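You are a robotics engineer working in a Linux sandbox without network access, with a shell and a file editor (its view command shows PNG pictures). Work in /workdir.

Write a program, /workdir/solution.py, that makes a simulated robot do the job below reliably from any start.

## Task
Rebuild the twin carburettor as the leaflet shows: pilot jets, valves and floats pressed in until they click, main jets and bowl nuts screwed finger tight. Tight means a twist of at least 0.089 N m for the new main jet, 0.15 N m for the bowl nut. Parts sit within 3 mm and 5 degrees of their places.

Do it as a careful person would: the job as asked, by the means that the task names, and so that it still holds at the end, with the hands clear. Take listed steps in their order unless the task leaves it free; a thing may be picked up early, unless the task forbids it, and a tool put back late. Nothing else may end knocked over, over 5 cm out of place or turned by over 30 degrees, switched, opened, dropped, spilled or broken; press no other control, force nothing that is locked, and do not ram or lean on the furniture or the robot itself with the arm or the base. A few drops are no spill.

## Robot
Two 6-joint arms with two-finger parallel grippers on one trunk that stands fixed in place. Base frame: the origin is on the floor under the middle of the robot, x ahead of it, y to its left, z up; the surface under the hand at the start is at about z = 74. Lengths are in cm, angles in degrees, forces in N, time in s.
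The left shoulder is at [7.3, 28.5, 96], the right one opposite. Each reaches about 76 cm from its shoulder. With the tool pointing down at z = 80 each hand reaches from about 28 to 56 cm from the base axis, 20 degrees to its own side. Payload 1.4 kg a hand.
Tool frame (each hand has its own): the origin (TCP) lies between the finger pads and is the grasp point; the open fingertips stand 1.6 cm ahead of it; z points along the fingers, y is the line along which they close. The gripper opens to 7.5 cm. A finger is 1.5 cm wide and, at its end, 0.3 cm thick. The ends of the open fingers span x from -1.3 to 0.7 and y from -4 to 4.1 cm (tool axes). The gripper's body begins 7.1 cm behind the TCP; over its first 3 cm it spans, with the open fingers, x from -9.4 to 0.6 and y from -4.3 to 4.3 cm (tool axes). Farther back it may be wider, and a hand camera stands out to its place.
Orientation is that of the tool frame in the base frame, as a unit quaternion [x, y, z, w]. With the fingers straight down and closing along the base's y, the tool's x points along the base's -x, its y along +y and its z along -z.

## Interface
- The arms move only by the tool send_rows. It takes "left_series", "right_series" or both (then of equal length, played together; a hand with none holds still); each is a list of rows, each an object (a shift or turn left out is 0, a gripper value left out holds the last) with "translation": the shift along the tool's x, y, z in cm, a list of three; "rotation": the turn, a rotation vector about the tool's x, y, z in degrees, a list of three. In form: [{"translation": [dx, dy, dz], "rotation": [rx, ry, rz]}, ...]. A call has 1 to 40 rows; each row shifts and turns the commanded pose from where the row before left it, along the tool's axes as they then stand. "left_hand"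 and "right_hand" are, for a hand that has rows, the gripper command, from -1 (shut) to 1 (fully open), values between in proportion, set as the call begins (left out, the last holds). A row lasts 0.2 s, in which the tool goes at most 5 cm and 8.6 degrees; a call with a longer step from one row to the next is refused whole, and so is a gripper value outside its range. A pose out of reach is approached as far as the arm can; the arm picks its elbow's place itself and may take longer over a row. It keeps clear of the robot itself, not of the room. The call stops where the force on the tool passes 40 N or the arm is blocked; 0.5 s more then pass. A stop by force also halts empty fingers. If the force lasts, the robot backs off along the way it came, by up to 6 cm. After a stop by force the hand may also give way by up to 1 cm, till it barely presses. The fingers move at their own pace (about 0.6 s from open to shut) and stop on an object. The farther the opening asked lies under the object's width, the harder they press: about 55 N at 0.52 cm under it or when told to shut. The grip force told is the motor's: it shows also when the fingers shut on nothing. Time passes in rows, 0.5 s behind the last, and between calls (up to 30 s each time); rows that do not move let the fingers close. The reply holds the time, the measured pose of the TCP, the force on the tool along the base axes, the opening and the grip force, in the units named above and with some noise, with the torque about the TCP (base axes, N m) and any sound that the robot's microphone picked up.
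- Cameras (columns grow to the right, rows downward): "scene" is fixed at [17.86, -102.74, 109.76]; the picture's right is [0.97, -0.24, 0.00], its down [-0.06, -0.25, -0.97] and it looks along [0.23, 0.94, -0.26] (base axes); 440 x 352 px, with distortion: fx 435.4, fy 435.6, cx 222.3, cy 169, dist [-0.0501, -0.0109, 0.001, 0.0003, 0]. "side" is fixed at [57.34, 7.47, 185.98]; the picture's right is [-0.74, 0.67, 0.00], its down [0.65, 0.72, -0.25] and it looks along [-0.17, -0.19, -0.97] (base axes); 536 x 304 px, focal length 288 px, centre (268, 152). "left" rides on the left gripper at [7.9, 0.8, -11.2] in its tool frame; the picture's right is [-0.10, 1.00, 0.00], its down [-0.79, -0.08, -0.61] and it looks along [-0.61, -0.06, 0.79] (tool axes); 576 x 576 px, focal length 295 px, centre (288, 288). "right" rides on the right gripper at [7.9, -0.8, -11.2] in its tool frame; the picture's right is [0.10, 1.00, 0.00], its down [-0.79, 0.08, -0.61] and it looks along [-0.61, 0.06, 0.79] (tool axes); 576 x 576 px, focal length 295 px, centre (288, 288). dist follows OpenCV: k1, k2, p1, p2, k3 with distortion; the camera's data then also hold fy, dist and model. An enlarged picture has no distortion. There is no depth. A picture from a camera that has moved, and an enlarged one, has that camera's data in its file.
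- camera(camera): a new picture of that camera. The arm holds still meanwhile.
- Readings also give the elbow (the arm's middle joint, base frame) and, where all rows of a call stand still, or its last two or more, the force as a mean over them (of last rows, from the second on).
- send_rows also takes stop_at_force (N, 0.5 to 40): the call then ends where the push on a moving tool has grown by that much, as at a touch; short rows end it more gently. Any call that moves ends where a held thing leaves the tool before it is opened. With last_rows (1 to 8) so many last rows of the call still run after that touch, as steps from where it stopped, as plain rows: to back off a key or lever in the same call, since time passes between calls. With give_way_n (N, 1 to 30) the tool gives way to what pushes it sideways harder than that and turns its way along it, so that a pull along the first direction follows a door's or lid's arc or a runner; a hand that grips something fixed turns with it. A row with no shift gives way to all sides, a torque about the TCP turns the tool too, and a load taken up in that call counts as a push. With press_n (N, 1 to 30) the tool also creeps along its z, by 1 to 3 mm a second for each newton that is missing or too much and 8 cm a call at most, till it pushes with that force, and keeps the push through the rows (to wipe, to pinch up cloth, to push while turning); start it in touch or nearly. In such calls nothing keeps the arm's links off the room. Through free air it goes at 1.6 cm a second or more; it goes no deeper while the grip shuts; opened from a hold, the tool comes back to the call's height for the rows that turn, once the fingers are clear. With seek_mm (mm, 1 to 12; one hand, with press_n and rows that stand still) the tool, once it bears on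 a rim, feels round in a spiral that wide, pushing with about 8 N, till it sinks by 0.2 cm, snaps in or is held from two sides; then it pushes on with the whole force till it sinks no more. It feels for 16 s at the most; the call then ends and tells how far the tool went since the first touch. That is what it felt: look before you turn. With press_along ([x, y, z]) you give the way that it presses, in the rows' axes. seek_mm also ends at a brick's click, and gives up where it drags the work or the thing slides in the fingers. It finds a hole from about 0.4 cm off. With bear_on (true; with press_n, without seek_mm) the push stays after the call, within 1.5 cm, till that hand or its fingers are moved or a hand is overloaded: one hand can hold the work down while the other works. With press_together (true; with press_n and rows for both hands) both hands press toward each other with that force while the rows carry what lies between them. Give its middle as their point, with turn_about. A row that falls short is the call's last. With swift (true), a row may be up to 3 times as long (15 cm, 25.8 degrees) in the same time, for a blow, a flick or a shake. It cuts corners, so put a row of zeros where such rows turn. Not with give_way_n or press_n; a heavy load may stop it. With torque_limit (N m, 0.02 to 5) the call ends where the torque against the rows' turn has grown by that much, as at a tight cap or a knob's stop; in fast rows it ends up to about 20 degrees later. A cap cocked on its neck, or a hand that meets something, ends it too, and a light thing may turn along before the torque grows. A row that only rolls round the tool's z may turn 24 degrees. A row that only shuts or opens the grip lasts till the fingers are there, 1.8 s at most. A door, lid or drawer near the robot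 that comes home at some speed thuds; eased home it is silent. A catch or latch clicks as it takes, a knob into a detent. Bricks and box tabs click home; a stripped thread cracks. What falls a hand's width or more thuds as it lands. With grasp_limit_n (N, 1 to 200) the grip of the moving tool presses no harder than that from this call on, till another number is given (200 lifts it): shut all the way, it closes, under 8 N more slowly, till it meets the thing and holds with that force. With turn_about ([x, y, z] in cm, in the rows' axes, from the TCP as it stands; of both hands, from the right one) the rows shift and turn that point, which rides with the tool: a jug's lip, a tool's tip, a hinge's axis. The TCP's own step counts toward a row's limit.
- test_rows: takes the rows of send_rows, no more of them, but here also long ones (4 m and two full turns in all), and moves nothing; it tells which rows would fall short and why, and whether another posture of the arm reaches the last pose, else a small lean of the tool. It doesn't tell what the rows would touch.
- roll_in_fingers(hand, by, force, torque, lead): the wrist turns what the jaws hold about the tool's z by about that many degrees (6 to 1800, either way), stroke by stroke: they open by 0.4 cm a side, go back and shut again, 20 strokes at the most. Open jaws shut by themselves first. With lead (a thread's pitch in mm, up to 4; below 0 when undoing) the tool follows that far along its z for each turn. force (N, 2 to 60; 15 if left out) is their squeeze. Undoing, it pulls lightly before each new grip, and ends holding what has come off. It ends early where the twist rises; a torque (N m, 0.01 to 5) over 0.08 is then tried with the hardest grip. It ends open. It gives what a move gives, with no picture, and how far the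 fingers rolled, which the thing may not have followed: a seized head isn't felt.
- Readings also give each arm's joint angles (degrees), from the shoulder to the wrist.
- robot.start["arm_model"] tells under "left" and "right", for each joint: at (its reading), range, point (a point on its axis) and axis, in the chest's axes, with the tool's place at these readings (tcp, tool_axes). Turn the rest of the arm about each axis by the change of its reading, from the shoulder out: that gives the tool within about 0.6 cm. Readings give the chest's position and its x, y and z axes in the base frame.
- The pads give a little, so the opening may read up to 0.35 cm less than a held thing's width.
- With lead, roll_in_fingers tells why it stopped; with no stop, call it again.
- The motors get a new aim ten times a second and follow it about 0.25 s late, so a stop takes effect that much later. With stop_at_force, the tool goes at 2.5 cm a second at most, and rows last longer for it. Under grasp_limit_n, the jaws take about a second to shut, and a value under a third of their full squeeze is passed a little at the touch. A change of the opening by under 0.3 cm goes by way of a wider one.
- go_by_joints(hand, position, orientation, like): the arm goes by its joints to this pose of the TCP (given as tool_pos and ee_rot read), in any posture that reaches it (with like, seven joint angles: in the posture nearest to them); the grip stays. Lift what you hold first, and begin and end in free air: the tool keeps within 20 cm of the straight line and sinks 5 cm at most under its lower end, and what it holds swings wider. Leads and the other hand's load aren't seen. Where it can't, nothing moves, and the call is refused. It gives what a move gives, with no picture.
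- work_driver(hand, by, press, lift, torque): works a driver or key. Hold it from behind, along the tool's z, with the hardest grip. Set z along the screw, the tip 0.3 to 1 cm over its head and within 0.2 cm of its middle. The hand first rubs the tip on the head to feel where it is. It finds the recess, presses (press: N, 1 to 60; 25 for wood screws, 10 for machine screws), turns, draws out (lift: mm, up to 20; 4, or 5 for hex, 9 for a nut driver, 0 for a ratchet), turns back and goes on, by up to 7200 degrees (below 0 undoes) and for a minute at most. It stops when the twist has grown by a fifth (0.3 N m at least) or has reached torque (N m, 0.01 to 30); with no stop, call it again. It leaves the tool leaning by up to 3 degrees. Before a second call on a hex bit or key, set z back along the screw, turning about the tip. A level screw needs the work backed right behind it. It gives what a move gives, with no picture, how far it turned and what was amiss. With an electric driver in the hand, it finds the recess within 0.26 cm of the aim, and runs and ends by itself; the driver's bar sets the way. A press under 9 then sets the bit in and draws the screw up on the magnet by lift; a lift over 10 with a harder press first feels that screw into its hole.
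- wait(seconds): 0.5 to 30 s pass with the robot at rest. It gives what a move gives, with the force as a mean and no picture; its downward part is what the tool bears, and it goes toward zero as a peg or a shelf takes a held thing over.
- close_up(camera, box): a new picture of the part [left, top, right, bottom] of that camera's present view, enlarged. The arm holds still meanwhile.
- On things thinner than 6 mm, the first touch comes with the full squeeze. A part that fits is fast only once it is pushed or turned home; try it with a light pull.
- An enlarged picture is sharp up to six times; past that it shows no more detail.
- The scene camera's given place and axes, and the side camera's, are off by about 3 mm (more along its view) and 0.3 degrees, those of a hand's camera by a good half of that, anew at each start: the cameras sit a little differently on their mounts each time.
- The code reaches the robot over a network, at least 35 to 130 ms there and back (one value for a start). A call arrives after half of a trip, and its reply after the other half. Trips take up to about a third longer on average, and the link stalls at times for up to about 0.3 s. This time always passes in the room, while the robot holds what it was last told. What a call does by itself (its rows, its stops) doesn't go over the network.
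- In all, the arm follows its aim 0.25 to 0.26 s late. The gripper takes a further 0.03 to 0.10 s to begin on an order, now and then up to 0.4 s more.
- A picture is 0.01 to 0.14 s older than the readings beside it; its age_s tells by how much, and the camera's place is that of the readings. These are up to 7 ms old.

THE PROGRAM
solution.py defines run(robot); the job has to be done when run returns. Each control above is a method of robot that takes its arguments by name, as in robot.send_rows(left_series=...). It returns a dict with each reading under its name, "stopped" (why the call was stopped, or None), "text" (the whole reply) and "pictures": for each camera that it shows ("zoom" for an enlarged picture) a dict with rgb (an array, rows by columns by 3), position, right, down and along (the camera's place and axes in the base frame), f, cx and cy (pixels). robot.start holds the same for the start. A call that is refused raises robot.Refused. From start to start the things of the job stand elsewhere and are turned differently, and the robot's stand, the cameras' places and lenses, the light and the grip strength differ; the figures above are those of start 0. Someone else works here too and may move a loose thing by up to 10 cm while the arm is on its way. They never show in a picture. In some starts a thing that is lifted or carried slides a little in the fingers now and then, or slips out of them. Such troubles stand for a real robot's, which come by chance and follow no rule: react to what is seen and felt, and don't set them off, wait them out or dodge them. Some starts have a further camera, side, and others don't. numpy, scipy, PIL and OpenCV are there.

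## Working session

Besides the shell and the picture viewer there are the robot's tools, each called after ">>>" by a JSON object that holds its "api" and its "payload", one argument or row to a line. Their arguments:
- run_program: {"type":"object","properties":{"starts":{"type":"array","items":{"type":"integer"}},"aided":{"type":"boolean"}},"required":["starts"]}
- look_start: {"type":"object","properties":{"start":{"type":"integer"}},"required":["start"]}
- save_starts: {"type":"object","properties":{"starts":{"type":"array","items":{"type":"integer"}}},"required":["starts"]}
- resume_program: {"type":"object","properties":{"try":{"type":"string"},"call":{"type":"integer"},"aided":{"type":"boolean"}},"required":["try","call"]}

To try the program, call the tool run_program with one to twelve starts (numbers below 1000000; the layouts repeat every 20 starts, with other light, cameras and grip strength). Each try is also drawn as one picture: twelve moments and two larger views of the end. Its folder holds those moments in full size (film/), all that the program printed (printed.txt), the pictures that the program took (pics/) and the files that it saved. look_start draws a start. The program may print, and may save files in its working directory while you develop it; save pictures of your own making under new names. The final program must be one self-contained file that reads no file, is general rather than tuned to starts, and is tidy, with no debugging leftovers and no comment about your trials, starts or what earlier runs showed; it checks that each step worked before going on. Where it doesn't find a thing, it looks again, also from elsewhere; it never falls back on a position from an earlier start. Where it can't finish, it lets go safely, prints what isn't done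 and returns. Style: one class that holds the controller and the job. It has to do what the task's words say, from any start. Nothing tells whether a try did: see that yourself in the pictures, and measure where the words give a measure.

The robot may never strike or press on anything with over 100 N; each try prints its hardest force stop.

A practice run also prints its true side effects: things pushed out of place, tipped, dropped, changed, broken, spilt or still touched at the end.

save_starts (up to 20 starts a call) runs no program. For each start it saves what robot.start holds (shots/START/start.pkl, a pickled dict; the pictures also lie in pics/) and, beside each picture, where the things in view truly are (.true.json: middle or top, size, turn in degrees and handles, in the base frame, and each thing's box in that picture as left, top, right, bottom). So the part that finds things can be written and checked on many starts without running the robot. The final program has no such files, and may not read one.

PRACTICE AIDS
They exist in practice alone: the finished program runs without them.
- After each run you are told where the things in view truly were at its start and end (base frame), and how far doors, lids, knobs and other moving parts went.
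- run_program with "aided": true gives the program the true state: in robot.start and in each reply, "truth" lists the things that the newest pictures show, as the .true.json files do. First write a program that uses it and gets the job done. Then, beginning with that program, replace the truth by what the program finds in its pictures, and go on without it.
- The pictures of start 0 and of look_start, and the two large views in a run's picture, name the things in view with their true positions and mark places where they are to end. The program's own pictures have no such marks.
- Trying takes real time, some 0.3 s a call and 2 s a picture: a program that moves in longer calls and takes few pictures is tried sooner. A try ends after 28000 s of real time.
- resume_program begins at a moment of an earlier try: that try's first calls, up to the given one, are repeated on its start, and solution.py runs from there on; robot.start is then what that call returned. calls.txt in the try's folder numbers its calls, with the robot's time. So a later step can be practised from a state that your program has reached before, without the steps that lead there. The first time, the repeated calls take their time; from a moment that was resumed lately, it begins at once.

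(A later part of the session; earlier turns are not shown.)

View /workdir/pics/m.jpg

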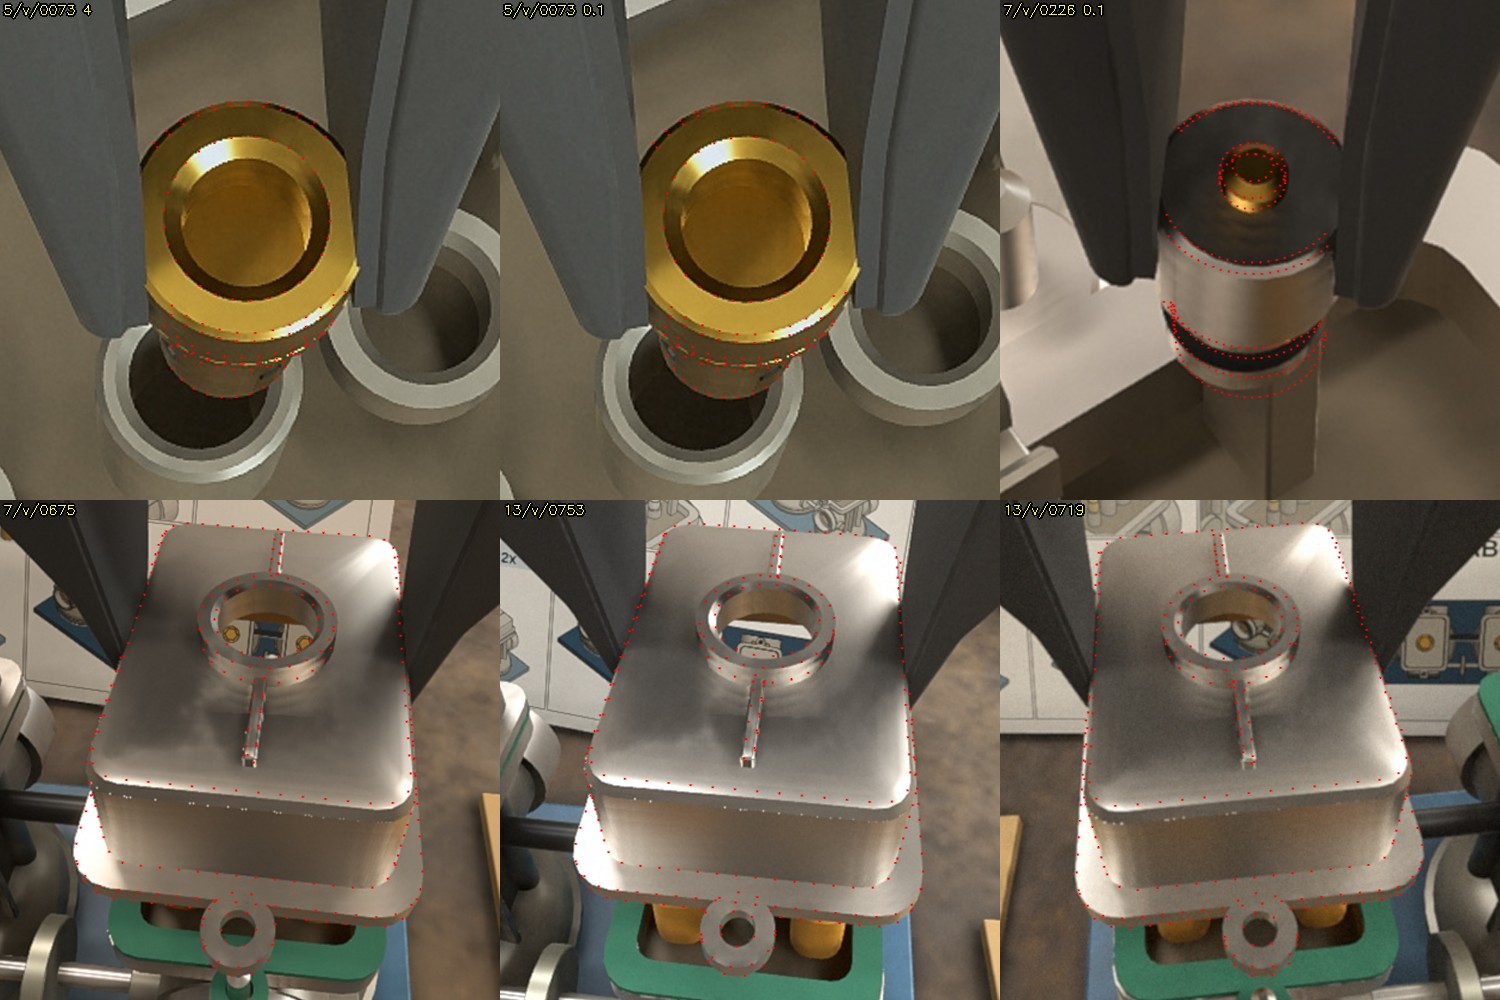

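```bash
cd /workdir && wc -l src/*.py dev/*.py
```

```text
   208 src/a_geometry.py
   116 src/b_shapes.py
   144 src/c_vision.py
   196 src/d_things.py
    89 src/e_calibration.py
   225 src/f_finding.py
   250 src/g_planning.py
   146 src/h_control.py
   323 src/i_handling.py
    96 src/j_job.py
     9 dev/build.py
    63 dev/cal2.py
    35 dev/cal3.py
    36 dev/cal4.py
    31 dev/cal5.py
    17 dev/cal6.py
    42 dev/cal7.py
    78 dev/debug.py
     7 dev/ed.py
    75 dev/explib.py
    41 dev/kinfit.py
    11 dev/lint.py
    28 dev/m_big.py
    25 dev/m_carb.py
    40 dev/m_fing.py
    27 dev/m_small.py
    34 dev/m_tray.py
    60 dev/meas.py
    12 dev/mkfound.py
    13 dev/mont.py
    22 dev/off.py
    15 dev/plot.py
    10 dev/pv.py
    10 dev/recal.py
    27 dev/rings.py
    65 dev/sfm.py
    17 dev/t_find.py
     7 dev/t_held.py
    19 dev/t_plan.py
    12 dev/t_why.py
    10 dev/x1.py
    22 dev/x2.py
    13 dev/x3.py
    26 dev/x4.py
    10 dev/x5.py
    31 dev/x6.py
    17 dev/x7.py
     9 dev/x_full.py
    33 dev/x_lib.py
     6 dev/x_survey.py
  2858 total
```

```bash
cd /workdir && cat src/h_control.py
```

```text
from g_planning import *


# ---------------------------------------------------------------- the robot and the job

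# Poses of the left tool as x, y, z, yaw and pitch; the right one mirrors them.
PARKED = (22, 45, 100, 43, 5)
OUTLOOKS = ((26, 42, 100, 0, 0), (38, 44, 103, 10, 22), (41, 38, 100, -75, 20), (40, 26, 101, 75, 25),
            (40, 17, 104, -10, 27), (42, 5, 102, -75, 25), (27, 12, 100, 0, 0), (33, 14, 97, -110, 0))


class Rebuilder:
    """Drives the two arms and does the job. A step that does not work out raises RuntimeError."""

    def __init__(self, robot):
        self.robot, self.reading = robot, robot.start
        self.arms = {hand: Record(hand=hand, trim=np.zeros(len(TRIM_SPREAD)), swing=0.0, joints=None, command=None,
                                  held=None) for hand in HANDS}
        self.things, self.carb, self.clicked = [Record(kind=STAND, pose=np.eye(4), chamber=None)], None, False
        self.chance = np.random.default_rng(0)
        self.note(robot.start)
        for arm in self.arms.values():
            arm.mount = arm.given_mount = inverse(arm.read) @ camera_pose(robot.start["pictures"][arm.hand])

    # ------------------------------------------------------------ moving

    def note(self, reading):
        self.reading = reading
        self.clicked |= any(line.startswith("heard") and ("snap" in line or "click" in line)
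                            for line in reading.get("text", "").splitlines())
        for hand, arm in self.arms.items():
            arm.read = shift(*reading[hand + "_tool_pos"])
            arm.read[:3, :3] = Rotation.from_quat(reading[hand + "_ee_rot"]).as_matrix()
            joints = backward(hand, arm.read)
            if arm.joints is not None:
                arm.swing = float(np.clip(arm.swing + math.degrees(joints[0] - arm.joints[0]) / 0.105, -1, 1))
            arm.joints, arm.opening = joints, reading[hand + "_opening"]
            arm.tool = true_tool(hand, arm.trim, joints, arm.swing)

    def send(self, arm, poses, opening=None, pace=4.0, rest=0, load=0, **options):
        """Leads the tool through these true poses, by at most pace (cm) a row, and then rests for some rows.

        load: the push (N) with which the pads are to bear down there; the soft joints are wound up by that much.
        Tells whether it got through; any stop but that by a torque limit is a failure.
        """
        steps, command = [], arm.joints if arm.command is None else arm.command
        last = forward(arm.hand, command)
        for pose in poses:
            command = read_joints(arm.hand, arm.trim, pose, arm.swing)
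            if load:
                command += load_torques(arm.hand, backward(arm.hand, pose), apply(pose, PAD), -load * UP) / JOINT_STIFFNESS
            aim = forward(arm.hand, command)
            whole = offset(last, aim)
            for between in blend(last, aim, max(1, math.ceil(max(length(whole[:3]) / pace, length(whole[3:]) / 8.4)))):
                steps.append(offset(last, between))
                last = between
        if poses:
            arm.command = command if load else None
        rows = [{"translation": step[:3].tolist(), "rotation": step[3:].tolist()}
                for step in steps + [np.zeros(6)] * rest]
        if opening is not None:
            options[arm.hand + "_hand"] = min(1.0, opening / 3.75 - 1)
        for first in range(0, len(rows), 40):
            self.note(self.robot.send_rows(**{arm.hand + "_series": rows[first:first + 40]}, **options))
            if why := self.reading["stopped"]:
                arm.command = None
                if "torque grew" in why:
                    return False
                raise RuntimeError(why)
        return True

    def swing_to(self, arm, pose, **options):
        start, end = backward(arm.hand, arm.tool), backward(arm.hand, pose)
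        count = 1 + int(np.degrees(abs(end - start).max()) / 5)
        return self.send(arm, [forward(arm.hand, joints) for joints in np.linspace(start, end, count + 1)[1:]], **options)

    # ------------------------------------------------------------ seeing

    def picture(self, arm, box):
        taken = self.robot.close_up(camera=arm.hand, box=box)["pictures"]["zoom"]
        view = Record(hand=arm.hand, rgb=np.asarray(taken["rgb"], np.uint8), f=taken["f"], cache={}, swing=arm.swing,
                      centre=np.array([taken["cx"], taken["cy"]]) - 0.5, opening=arm.opening,
                      joints=backward(arm.hand, camera_pose(taken) @ inverse(arm.given_mount)))
        return self.placed(view)

    def placed(self, view):
        """Gives the view the camera's true pose, as far as it is known, and the hand as a screen before it."""
        arm = self.arms[view.hand]
        view.tool = true_tool(arm.hand, arm.trim, view.joints, view.swing)
        view.pose = true_camera(view, arm.trim, arm.mount)
        view.screens = [(hand_shape(round(view.opening, 1)), view.tool, 0.05)]
        return view

    def look(self, arm, point, width):
        """An enlarged picture about width (cm) across around the point, or None where that is out of sight."""
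        lens = self.robot.start["pictures"][arm.hand]
        local, size = apply(inverse(arm.tool @ arm.mount), point), len(lens["rgb"])
        middle = size / 2 + lens["f"] * local[:2] / max(local[2], 1.0)
        if middle.min() < 0 or middle.max() > size:
            return None
        side = int(np.clip(width * lens["f"] * length(local) / local[2] ** 2, size / 6, size))
        left, top = (int(value) for value in np.clip(middle - side / 2, 0, size - side))
        return self.picture(arm, [left, top, left + side, top + side])

    def find_mounts(self, views):
        """Shifts each camera on its hand until the open fingertips are seen where they are."""
        for arm in self.arms.values():
            shifts, tips = [], fingertips(arm.opening)
            own = [self.placed(view) for view in views if view.hand == arm.hand]
            for pair in zip(own[0:10:2], own[1:10:2]):
                pair = [Record(**{**vars(view), "pose": inverse(view.tool) @ view.pose, "screens": [], "cache": {}})
                        for view in pair]
                shifts.append(fit(tips, np.eye(4), pair, [0.2] * 3 + [0] * 3, (0.5, 0.4, 0.3, 0.2, 0.1, 0.05)).pose[:3, 3])
            arm.mount = shift(*-np.median(shifts, axis=0)) @ arm.mount

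    def survey(self, scatter):
        """Pictures of the whole bench from both hands, taken from poses that stray by scatter (0 to 1)."""
        views = []
        for arm in self.arms.values():
            self.swing_to(arm, self.outlook(arm, *PARKED), opening=7.5)
        for arm in self.arms.values():
            for outlook in OUTLOOKS:
                pose = self.outlook(arm, *outlook + scatter * self.chance.uniform(-1, 1, 5) * [0, 4, 0, 15, 0])
                self.swing_to(arm, forward(arm.hand, within_reach(arm.hand, pose)) if scatter else pose, rest=3)
                views += [self.picture(arm, [left, 0, left + 300, 300]) for left in (0, 276)]
            self.swing_to(arm, self.outlook(arm, *PARKED))
        return views

    def calibrate(self, views):
        """Finds the joints' offsets and the cameras' true places, and corrects the views by them."""
        self.find_mounts(views)
        matches = bench_matches(views)
        if len(matches) < 60:
            raise RuntimeError("the bench shows too little pattern to calibrate the arms")
        trims = solve_trims(views, matches, {hand: arm.mount for hand, arm in self.arms.items()})
        for hand, arm in self.arms.items():
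            arm.trim = trims[hand]
        self.find_mounts(views)
        self.note(self.reading)
        for view in views:
            self.placed(view)

    @staticmethod
    def outlook(arm, x, y, z, yaw, pitch):
        side = 1 if arm.hand == "left" else -1
        return shift(x, side * y, z) @ pointing(side * yaw, pitch)
```

```bash
cd /workdir && cat src/i_handling.py
```

```text
    # ------------------------------------------------------------ keeping track of things

    def others(self, *apart):
        return [thing for thing in self.things if not any(thing is one for one in apart)]

    def loose(self, kind):
        return [thing for thing in self.things if thing.kind is kind and thing.chamber is None]

    def seat_of(self, kind, chamber):
        return self.carb.pose @ CHAMBERS[chamber] @ kind.seat

    def large_seated(self):
        """The large parts on the carburettor, and the shape of its chambers with them."""
        large = [thing for thing in self.things if thing.chamber is not None and not thing.kind.lying]
        return large, assembly(tuple((thing.kind.name, thing.chamber) for thing in large))

    def move_carb(self, pose):
        change = pose @ inverse(self.carb.pose)
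        self.carb.pose = pose
        for thing in self.things:
            if thing.chamber is not None:
                thing.pose = change @ thing.pose

    def search(self, wanted, attempt):
        """Looks over the bench for the things of the job, and then closely at doubtful spots for those still missing."""
        self.use(None)
        views = self.survey(min(attempt, 1))
        if self.carb is None:
            self.calibrate(views)
        for view in views:
            prepare(view)
        self.things = [thing for thing in self.things
                       if thing.kind.seat is None and thing.kind is not TRAY or thing.pose[2, 3] > BENCH + RIM - 2]
        if self.carb:
            found = [one for one in find_large(Record(**{**vars(CARB), "shape": self.large_seated()[1]}), views, self.things[:1])
                     if one.proof > 0.42 and one.pose[:3, 0] @ self.carb.pose[:3, 0] > 0]
            self.move_carb(max(found, key=lambda one: one.proof, default=self.carb).pose)
        spots = find_things(views, self.things)
        del views
        self.trace("FOUND", [kind.name for kind in missing(self.things)], np.round(spots[:8], 1).tolist())
        self.carb = next((thing for thing in self.things if thing.kind is CARB), None)
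        if self.carb is None:
            raise RuntimeError("the carburettor is not to be seen")
        for count, spot in enumerate(spots):
            lacking = any(kind.lying for kind in missing(self.things))
            if lacking and count < (8 if self.loose(wanted) else 8 + 4 * attempt) and vacant(self.things, spot, 0.5):
                self.inspect(spot)
        self.save("search")
        if not self.loose(wanted) and any(kind is wanted for kind in missing(self.things)):
            raise RuntimeError(f"no {wanted.name} is to be seen")

    def go_and_see(self, point, turned):
        """Brings a hand's camera near the point; gives that arm, or None where there is no such place."""
        vantage = best_vantage(self.arms.values(), self.things, point, turned)
        if vantage:
            self.travel(self.use(vantage.hand), vantage.tool, 7.5)
        return vantage and self.arms[vantage.hand]

    def inspect(self, spot):
        """Looks at the spot from two sides, and takes note of a small part that stands or lies there."""
        views = [self.look(arm, spot, 9) for turned in (-45, 45) if (arm := self.go_and_see(spot, turned))]
        found = [one for standing in (True, False) if views for one in find_small(spot, views, self.things, standing)]
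        self.show("inspect", views, spot, found)
        admit(found, [], self.things, 0.5)

    def locate(self, arm, part, radius):
        """Looks for a resting part within radius of where it is thought to be; tells whether it is there."""
        kind, middle = part.kind, middle_of(part)
        view = self.look(arm, middle, kind.size + 2 * radius)
        if lies(kind, part.pose):
            poses, spread = [spun(part.pose, shift(*middle), yaw) for yaw in (0, -7, 7)], [0.08, 0.3, 0.3, 5, 2, 15]
        else:
            lean = 0.5 if kind.lying and abs(part.pose[2, 2]) > 0.995 else 5
            poses, spread = [part.pose], [0.3, 0.3, 0.15, lean, lean, 6]
        poses = [pose @ turn("z", yaw) for pose in poses for yaw in ((0, -15, 15, 30) if kind.period == 60 else (0,))]
        found = match(looks(kind, part.pose), poses, view, radius, spread[:5] + [spread[5] if kind.period else 0],
                      screens_near(self.others(part), middle))
        self.show("locate", view, looks(kind, part.pose), part.pose, found)
        if found.share > 0.4:
            part.pose = squared(kind, found.pose)
        return found.share > 0.4

    def locate_carb(self, arm, chamber, width):
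        """Measures the carburettor's pose from the edges of its chambers and of the large parts on them."""
        middle, (large, shape) = (self.carb.pose @ CHAMBERS[chamber])[:3, 3], self.large_seated()
        screens = screens_near(self.others(self.carb, arm.held, *large), middle)
        if arm.held:
            screens.append((arm.held.kind.shape, arm.tool @ arm.held.grip, 0.05))
        level = shift(*middle[:2], BENCH + RIM) @ turn("z", heading(self.carb.pose[:3, 0]))
        for reach, yaws, size in ((0.8, (0,), width), (3, range(-6, 7, 2), max(width, 24))):
            view = self.look(arm, middle, size)
            found = match(shape, [level @ turn("z", yaw) @ inverse(CHAMBERS[chamber]) for yaw in yaws], view, reach,
                          [0.3, 0.3, 0.2, 0.4, 0.4, 1], screens)
            self.show("carb", view, shape, self.carb.pose, found)
            if found.share > 0.4:
                self.move_carb(found.pose)
                return
        raise RuntimeError("the carburettor is not where it was")

    def locate_held(self, arm):
        """Measures how the part lies in the fingers."""
        part, kind = arm.held, arm.held.kind
        middle = apply(arm.tool @ part.grip, kind.middle)
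        for margin, most in ((0.8, 24), (2.0, 60)):
            view = self.look(arm, middle, kind.size + 2 * margin)
            poses = [view.tool @ shift(*PAD) @ turn("y", swung) @ shift(*-PAD) @ part.grip
                     for swung in sorted(range(-most, most + 1, 6), key=abs)]
            found = match(kind.shape, poses, view, margin, [0.2, 0.2, 0.2, 4, 4, 4 if kind.period else 0],
                          screens_near(self.others(part), middle))
            self.show("held", view, kind.shape, view.tool @ part.grip, found)
            if found.share > 0.4:
                part.grip = inverse(view.tool) @ found.pose
                return
        raise RuntimeError(f"the {kind.name} is not seen in the hand")

    # ------------------------------------------------------------ handling

    def travel(self, arm, goal, opening=None):
        self.send(arm, route(arm, goal, self.others(arm.held), max(arm.opening, opening or 0)), opening, rest=2)

    def use(self, hand):
        """Parks the other arm and gives this one."""
        for arm in self.arms.values():
            parked = self.outlook(arm, *PARKED)
            if arm.hand != hand and length(arm.tool[:3, 3] - parked[:3, 3]) > 6:
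                self.travel(arm, parked)
        return self.arms.get(hand)

    def settle(self, arm, goal, tolerance, depth=0.2, tries=5):
        """Small moves until the pads or the held part's pins are within tolerance (cm) sideways and depth in height."""
        marks = apply(arm.held.grip, arm.held.kind.pins) if arm.held else PAD[None]
        for attempt in range(tries):
            errors = apply(goal, marks) - apply(arm.tool, marks)
            if length(errors[:, :2]).max() < tolerance and abs(errors[:, 2]).max() < depth:
                return
            self.send(arm, [nudged(arm.tool, offset(arm.tool, goal) * (0.8 if attempt else 1))], pace=0.6)

    def pick(self, arm, part, carry):
        """Takes the part up as planned; tells False where it has to be planned anew."""
        take, station, planned = carry.take, carry.start, part.pose
        hold = inverse(planned) @ take.tool
        clear = apply(planned, part.kind.shape.corners)[:, 2].max() - apply(take.tool, TIP)[:, 2].min() + 0.4
        self.travel(arm, raised(take.tool, station.lift), free_opening(station, take))
        for radius, heights in ((1.5, (clear, 0.25)), (0.6, (0,))):
            if not self.locate(arm, part, radius):
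                self.things = self.others(part)
                raise RuntimeError(f"the {part.kind.name} is not where it was")
            if radius > 1 and not alike(planned, part.pose, 0.7, 10):
                return False
            for height in heights:
                self.settle(arm, raised(part.pose @ hold, height), *((0.1, 0.25) if height else (0.06, 0.08)))
        self.grasp(arm, part, take.width, part.kind.squeeze)
        self.send(arm, [raised(arm.tool, station.lift)], pace=0.8)
        return True

    def grasp(self, arm, part, width, force):
        """Shuts the fingers, which centre the part and turn a hexagon's flats to themselves."""
        grip = inverse(arm.tool) @ part.pose
        grip[1, 3] -= apply(grip, part.kind.middle)[1]
        part.grip, part.width = grip @ turn("z", heading(grip[1]) - 90 if part.kind.lying else 0), width
        self.send(arm, [], 0, rest=1, grasp_limit_n=force)
        self.trace("shut", arm.opening, self.reading[arm.hand + "_gripper_force"], apply(inverse(part.grip), PAD))
        if not 0.8 * width - 0.1 < arm.opening < min(1.2 * width, width + 0.4):
            self.send(arm, [], max(width, arm.opening) + 0.5, rest=1)
            raise RuntimeError(f"the fingers missed the {part.kind.name}")
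        arm.held = part

    def let_go(self, arm, spare, lift):
        """Opens the fingers and draws them up; where they jam, it tries other openings and rocks them a little."""
        part, tool = arm.held, arm.tool
        part.pose = squared(part.kind, tool @ part.grip)
        for attempt, less in enumerate((0, 0.05, 0.1, -0.03, 0.14, 0.07, 0.02, 0.1)):
            self.send(arm, [], part.width + spare - less, rest=1, grasp_limit_n=30)
            sways = circle(0.6, 0, 4)[[0, 2, 1, 3] if attempt else []]
            self.send(arm, [shift(*sway + lift * UP) @ tool for sway in (*sways, 0)], pace=0.6, rest=1, load=-0.5 * (1 + attempt))
            self.trace("rose", arm.tool[:3, 3] - tool[:3, 3], arm.opening)
            if arm.tool[2, 3] > tool[2, 3] + 0.6 * lift:
                arm.held = None
                return
        self.send(arm, [tool], pace=0.6)
        raise RuntimeError(f"the fingers jam beside the {part.kind.name}")

    def bring(self, arm, station_at, pose):
        """Carries the held part until it hangs over the pose, however it lies or slides in the fingers."""
        part = arm.held
        for _ in range(4):
            station, planned = station_at([arm], self.others(part), part.kind, pose, part), part.grip
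            way = best_way(station, (arm.hand, 0))
            if way.cost == math.inf:
                raise RuntimeError(f"the {part.kind.name} lies awkwardly in the fingers")
            self.trace("bring", way.cost, way.room, np.degrees(backward(arm.hand, way.tool)).round())
            self.travel(arm, raised(way.tool, station.lift))
            self.locate_held(arm)
            if alike(planned, part.grip, 0.3, 5):
                return
        raise RuntimeError(f"the {part.kind.name} keeps sliding in the fingers")

    def over(self, arm, pose, height):
        """The tool pose that holds the part that high over the pose, or over the nearest one that looks the same."""
        kind, now = arm.held.kind, arm.tool @ arm.held.grip
        twist = heading((inverse(pose) @ aimed(now, pose[:3, 2]))[:3, 0])
        if kind.period >= 180:
            twist -= wrap(twist, kind.period)
        return raised(pose @ turn("z", twist) @ inverse(arm.held.grip), height)

    def height_over(self, arm, pose):
        pins = arm.held.kind.pins
        return float((apply(arm.tool @ arm.held.grip, pins) - apply(pose, pins))[:, 2].mean())

    def lower(self, arm, pose, height, most):
        """Lowers the held part step by step, bearing down with at most that many N; tells whether it got that low."""
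        force = 0
        while (left := self.height_over(arm, pose)) > height and force <= most and not self.clicked:
            self.send(arm, [self.over(arm, pose, max(left - 0.45, height - 0.2))], pace=0.2, rest=1, load=force)
            self.trace("lower", force, self.rel(arm, pose))
            if self.height_over(arm, pose) > left - 0.15:
                force += 1.7
        return left <= height or self.clicked

    def put_down(self, arm, pose):
        part, self.clicked = arm.held, False
        self.settle(arm, self.over(arm, pose, 0.6), 0.15)
        self.lower(arm, pose, -1.2, 2)
        self.send(arm, [arm.tool], pace=0.6)
        self.let_go(arm, 0.8, 3)
        if not self.locate(arm, part, 1.0):
            self.things = self.others(part)
            raise RuntimeError(f"the {part.kind.name} did not stay where it was put")

    # ------------------------------------------------------------ fitting

    def insert(self, arm, chamber):
        """Sets the held part into its seat or onto its thread, trying a little aside where it stands on a rim."""
        kind, self.clicked = arm.held.kind, False
        self.locate_carb(arm, chamber, kind.outlook + 3)
        seat = self.seat_of(kind, chamber)
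        self.settle(arm, self.over(arm, seat, self.height_over(arm, seat) - 0.3), 0.15, 0.5, 2)
        asides = np.vstack([circle(0, 0, 2), circle(0.12, 0, 4)[[2, 0, 1, 3]], circle(0.22, 0, 6)])
        for aside in apply(turn("z", heading(arm.tool[:3, 1]) - 90), asides):
            self.settle(arm, self.over(arm, shift(*aside) @ self.seat_of(kind, chamber), kind.entry + 0.5), 0.12, tries=2)
            self.locate_carb(arm, chamber, kind.outlook)
            seat = shift(*aside) @ self.seat_of(kind, chamber)
            self.settle(arm, self.over(arm, seat, kind.entry + 0.25), 0.05, tries=4)
            self.trace("hover", self.rel(arm, seat))
            if self.lower(arm, seat, kind.entry - kind.sink, 3.5) and self.push_home(arm, seat):
                return
            self.send(arm, [raised(arm.tool, kind.entry + 0.9 - self.height_over(arm, seat))], pace=0.5, rest=1)
            self.locate_held(arm)
        raise RuntimeError(f"the {kind.name} does not go in")

    def push_home(self, arm, seat):
        """Takes a part that has entered down to its stop; one that has to click is pushed harder until it does."""
        kind = arm.held.kind
        for force in range(4, kind.push + 1, 3) if kind.push else () if kind is GASKET else (0, 3):
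            self.send(arm, [self.over(arm, seat, kind.thread)], pace=0.3, rest=3, load=force)
            self.trace("press", force, self.rel(arm, seat))
            if self.clicked:
                break
        self.send(arm, [arm.tool], pace=0.6)
        return self.clicked or not kind.push

    def check_seated(self, arm, part, chamber):
        """Sees that the part sits in its place, looking from elsewhere too before it concludes that it doesn't."""
        kind, part.chamber = part.kind, None
        for turned in (None, -45, 45):
            arm = arm if turned is None else self.go_and_see(apply(part.pose, (0, 0, kind.height + 0.3)), turned)
            if arm:
                self.locate_carb(arm, chamber, kind.outlook + 3)
                seen, seat = self.locate(arm, part, 0.5), self.seat_of(kind, chamber)
                self.trace("SEATED?", seen, offset(seat, part.pose))
                if seen and length(middle_of(part) - apply(seat, kind.middle)) < 0.3 and angle(part.pose[:3, 2], seat[:3, 2]) < 5:
                    part.pose, part.chamber = seat, chamber
                    return
        raise RuntimeError(f"the {kind.name} does not sit in its place")

    def take_head(self, part):
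        """Grips a part that stands on its thread, where the hand has the longest stroke before it."""
        kind, seat = part.kind, self.seat_of(part.kind, part.chamber)
        part.pose = raised(seat, np.clip(part.pose[2, 3] - seat[2, 3], 0, kind.thread)) @ turn(
            "z", heading((inverse(seat) @ part.pose)[:3, 0]))
        plan = best_strokes(self.arms.values(), self.others(part), kind, part.pose)
        if plan.hand is None:
            raise RuntimeError(f"no hand has room to turn the {kind.name}")
        arm = self.use(plan.hand)
        self.travel(arm, raised(plan.tool, 1.6), kind.holds[0][2] + 1.2)
        for height, tolerance in ((0.3, 0.15), (0, 0.07)):
            if not self.locate(arm, part, 0.6):
                raise RuntimeError(f"the {kind.name} is not seen on its thread")
            yaw = heading(arm.tool[:3, 1]) - 90 - heading(part.pose[:3, 0])
            hold = hold_pose(kind.holds[0], yaw - wrap(yaw, 60), plan.pitch)
            self.settle(arm, raised(part.pose @ hold, height), tolerance, tolerance + 0.03, 3)
        self.grasp(arm, part, kind.holds[0][2], 50)
        return arm

    def stroke(self, arm):
        """Turns the held part clockwise as far as the arm can; tells whether it has borne its full twist.

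        The joints' friction sets the stop by torque off early, so the last degrees are made in steps, each read at rest.
        """
        twist, axis = arm.held.kind.twist, aimed(arm.tool @ arm.held.grip, UP)
        start, firm = self.over(arm, axis, 0), 0
        span = spin_range(arm, start, axis, -1, surroundings(self.others(arm.held), axis[:3, 3], 25), arm.opening)
        self.send(arm, [start], load=2)
        if not self.send(arm, [spun(start, axis, -degrees) for degrees in range(5, span + 1, 5)], load=2, torque_limit=twist):
            turned = wrap(heading(start[:3, 1]) - heading(arm.tool[:3, 1]) - 90) + 90
            while turned < span and firm < 2:
                turned += 3
                self.send(arm, [spun(start, axis, -turned)], rest=2, load=2)
                firm = firm + 1 if self.reading[arm.hand + "_ft_torque"][2] > twist else 0
                self.trace("tighten", turned, self.reading[arm.hand + "_ft_torque"][2], arm.opening)
        self.trace("stroke", span, wrap(heading(start[:3, 1]) - heading(arm.tool[:3, 1]) - 90) + 90, self.rel(arm, self.seat_of(arm.held.kind, arm.held.chamber)))
        self.send(arm, [arm.tool])
        return firm == 2

    def screw(self, part):
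        """Screws a part that stands on its thread tight; gives the arm that did it."""
        for _ in range(30):
            arm = next((arm for arm in self.arms.values() if arm.held), None) or self.take_head(part)
            tight = self.stroke(arm)
            self.let_go(arm, 1.2, 1.6)
            if tight:
                return arm
        raise RuntimeError(f"the {part.kind.name} does not get tight")
```

```bash
cd /workdir && cat src/j_job.py
```

```text
    # ------------------------------------------------------------ the job

    def next_carry(self, kind, chamber):
        """The part for this chamber and its next carry; of two parts, each goes where it is the easier to bring."""
        def chain(part, to, relays):
            return best_chain(self.arms.values(), self.others(part), part, self.seat_of(kind, to), relays)

        def trouble(part, to):
            return min(40, chain(part, to, 0).cost) + length((part.pose - self.seat_of(kind, to))[:3, 3]) / 20

        parts = self.loose(kind)
        if len(parts) > 1:
            parts.sort(key=lambda part: trouble(part, chamber) - trouble(part, 1 - chamber))
        for part in parts:
            if carries := chain(part, chamber, 3).carries:
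                self.show("plan", part, carries)
                return part, carries[0], len(carries) == 1
        raise RuntimeError(f"no {kind.name} can be brought to its seat")

    def fetch(self, kind, chamber):
        """Brings a part of that kind over its seat; gives the arm that holds it."""
        for _ in range(8):
            part, carry, last = self.next_carry(kind, chamber)
            arm = self.use(carry.hand)
            if not self.pick(arm, part, carry):
                continue
            self.bring(arm, seat_station if last else rest_station, carry.end.pose)
            if last:
                return arm
            self.put_down(arm, carry.end.pose)
        raise RuntimeError(f"the {kind.name} does not get to its seat")

    def install(self, kind, chamber):
        part = next((thing for thing in self.things if thing.kind is kind and thing.chamber == chamber), None)
        if part is None:
            arm = self.fetch(kind, chamber)
            part = arm.held
            self.insert(arm, chamber)
            part.chamber = chamber
            if not kind.twist:
                self.let_go(arm, kind.release, 3)
                self.check_seated(arm, part, chamber)
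        if kind.twist:
            self.check_seated(self.screw(part), part, chamber)

    def free_hand(self, arm):
        """After a failure: draws the hand up, and sets what it still holds down on a free spot."""
        part = arm.held
        self.send(arm, [arm.tool], rest=8)
        if part and arm.opening < part.width / 2:
            arm.held, self.things = None, self.others(part) if part.chamber is None else self.things
        elif part and (part.chamber is not None or arm.opening > part.width):
            self.let_go(arm, part.kind.release, 2)
        self.send(arm, [forward(arm.hand, within_reach(arm.hand, raised(arm.tool, 3)))], pace=0.8)
        if arm.held:
            station, way = best_refuge(arm, self.others(part))
            self.travel(arm, raised(way.tool, station.lift))
            self.put_down(arm, station.pose)

    def free_hands(self):
        """Tells whether both hands could be emptied and drawn clear."""
        return all([any(self.attempt(self.free_hand, arm) for _ in range(3))
                    for arm in self.arms.values() if arm.held or arm.tool[2, 3] < BENCH + RIM + 8])

    def attempt(self, step, *arguments):
        """Tells whether the step worked out."""
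        try:
            step(*arguments)
        except (RuntimeError, self.robot.Refused) as failure:
            print("Setback:", failure)
            self.trace("SETBACK", failure)
            return False
        return True

    def do_step(self, kind, chamber):
        for attempt in range(8):
            self.trace("=====", kind.name, chamber, attempt)
            known = attempt == 0 and self.loose(kind) or self.attempt(self.search, kind, attempt)
            if known and self.attempt(self.install, kind, chamber):
                self.save(kind, chamber)
                return True
            if not self.free_hands():
                break
        return False

    def rebuild(self):
        steps = list(itertools.product(LEAFLET_ORDER, (0, 1)))
        left = list(itertools.dropwhile(lambda step: self.do_step(*step), steps))
        if not any(arm.held for arm in self.arms.values()):
            self.attempt(self.use, None)
        print("Not done: " + ", ".join(f"{HANDS[chamber]} {kind.name}" for kind, chamber in left) if left
              else "The carburettor is rebuilt.")


def run(robot):
    Rebuilder(robot).rebuild()
```

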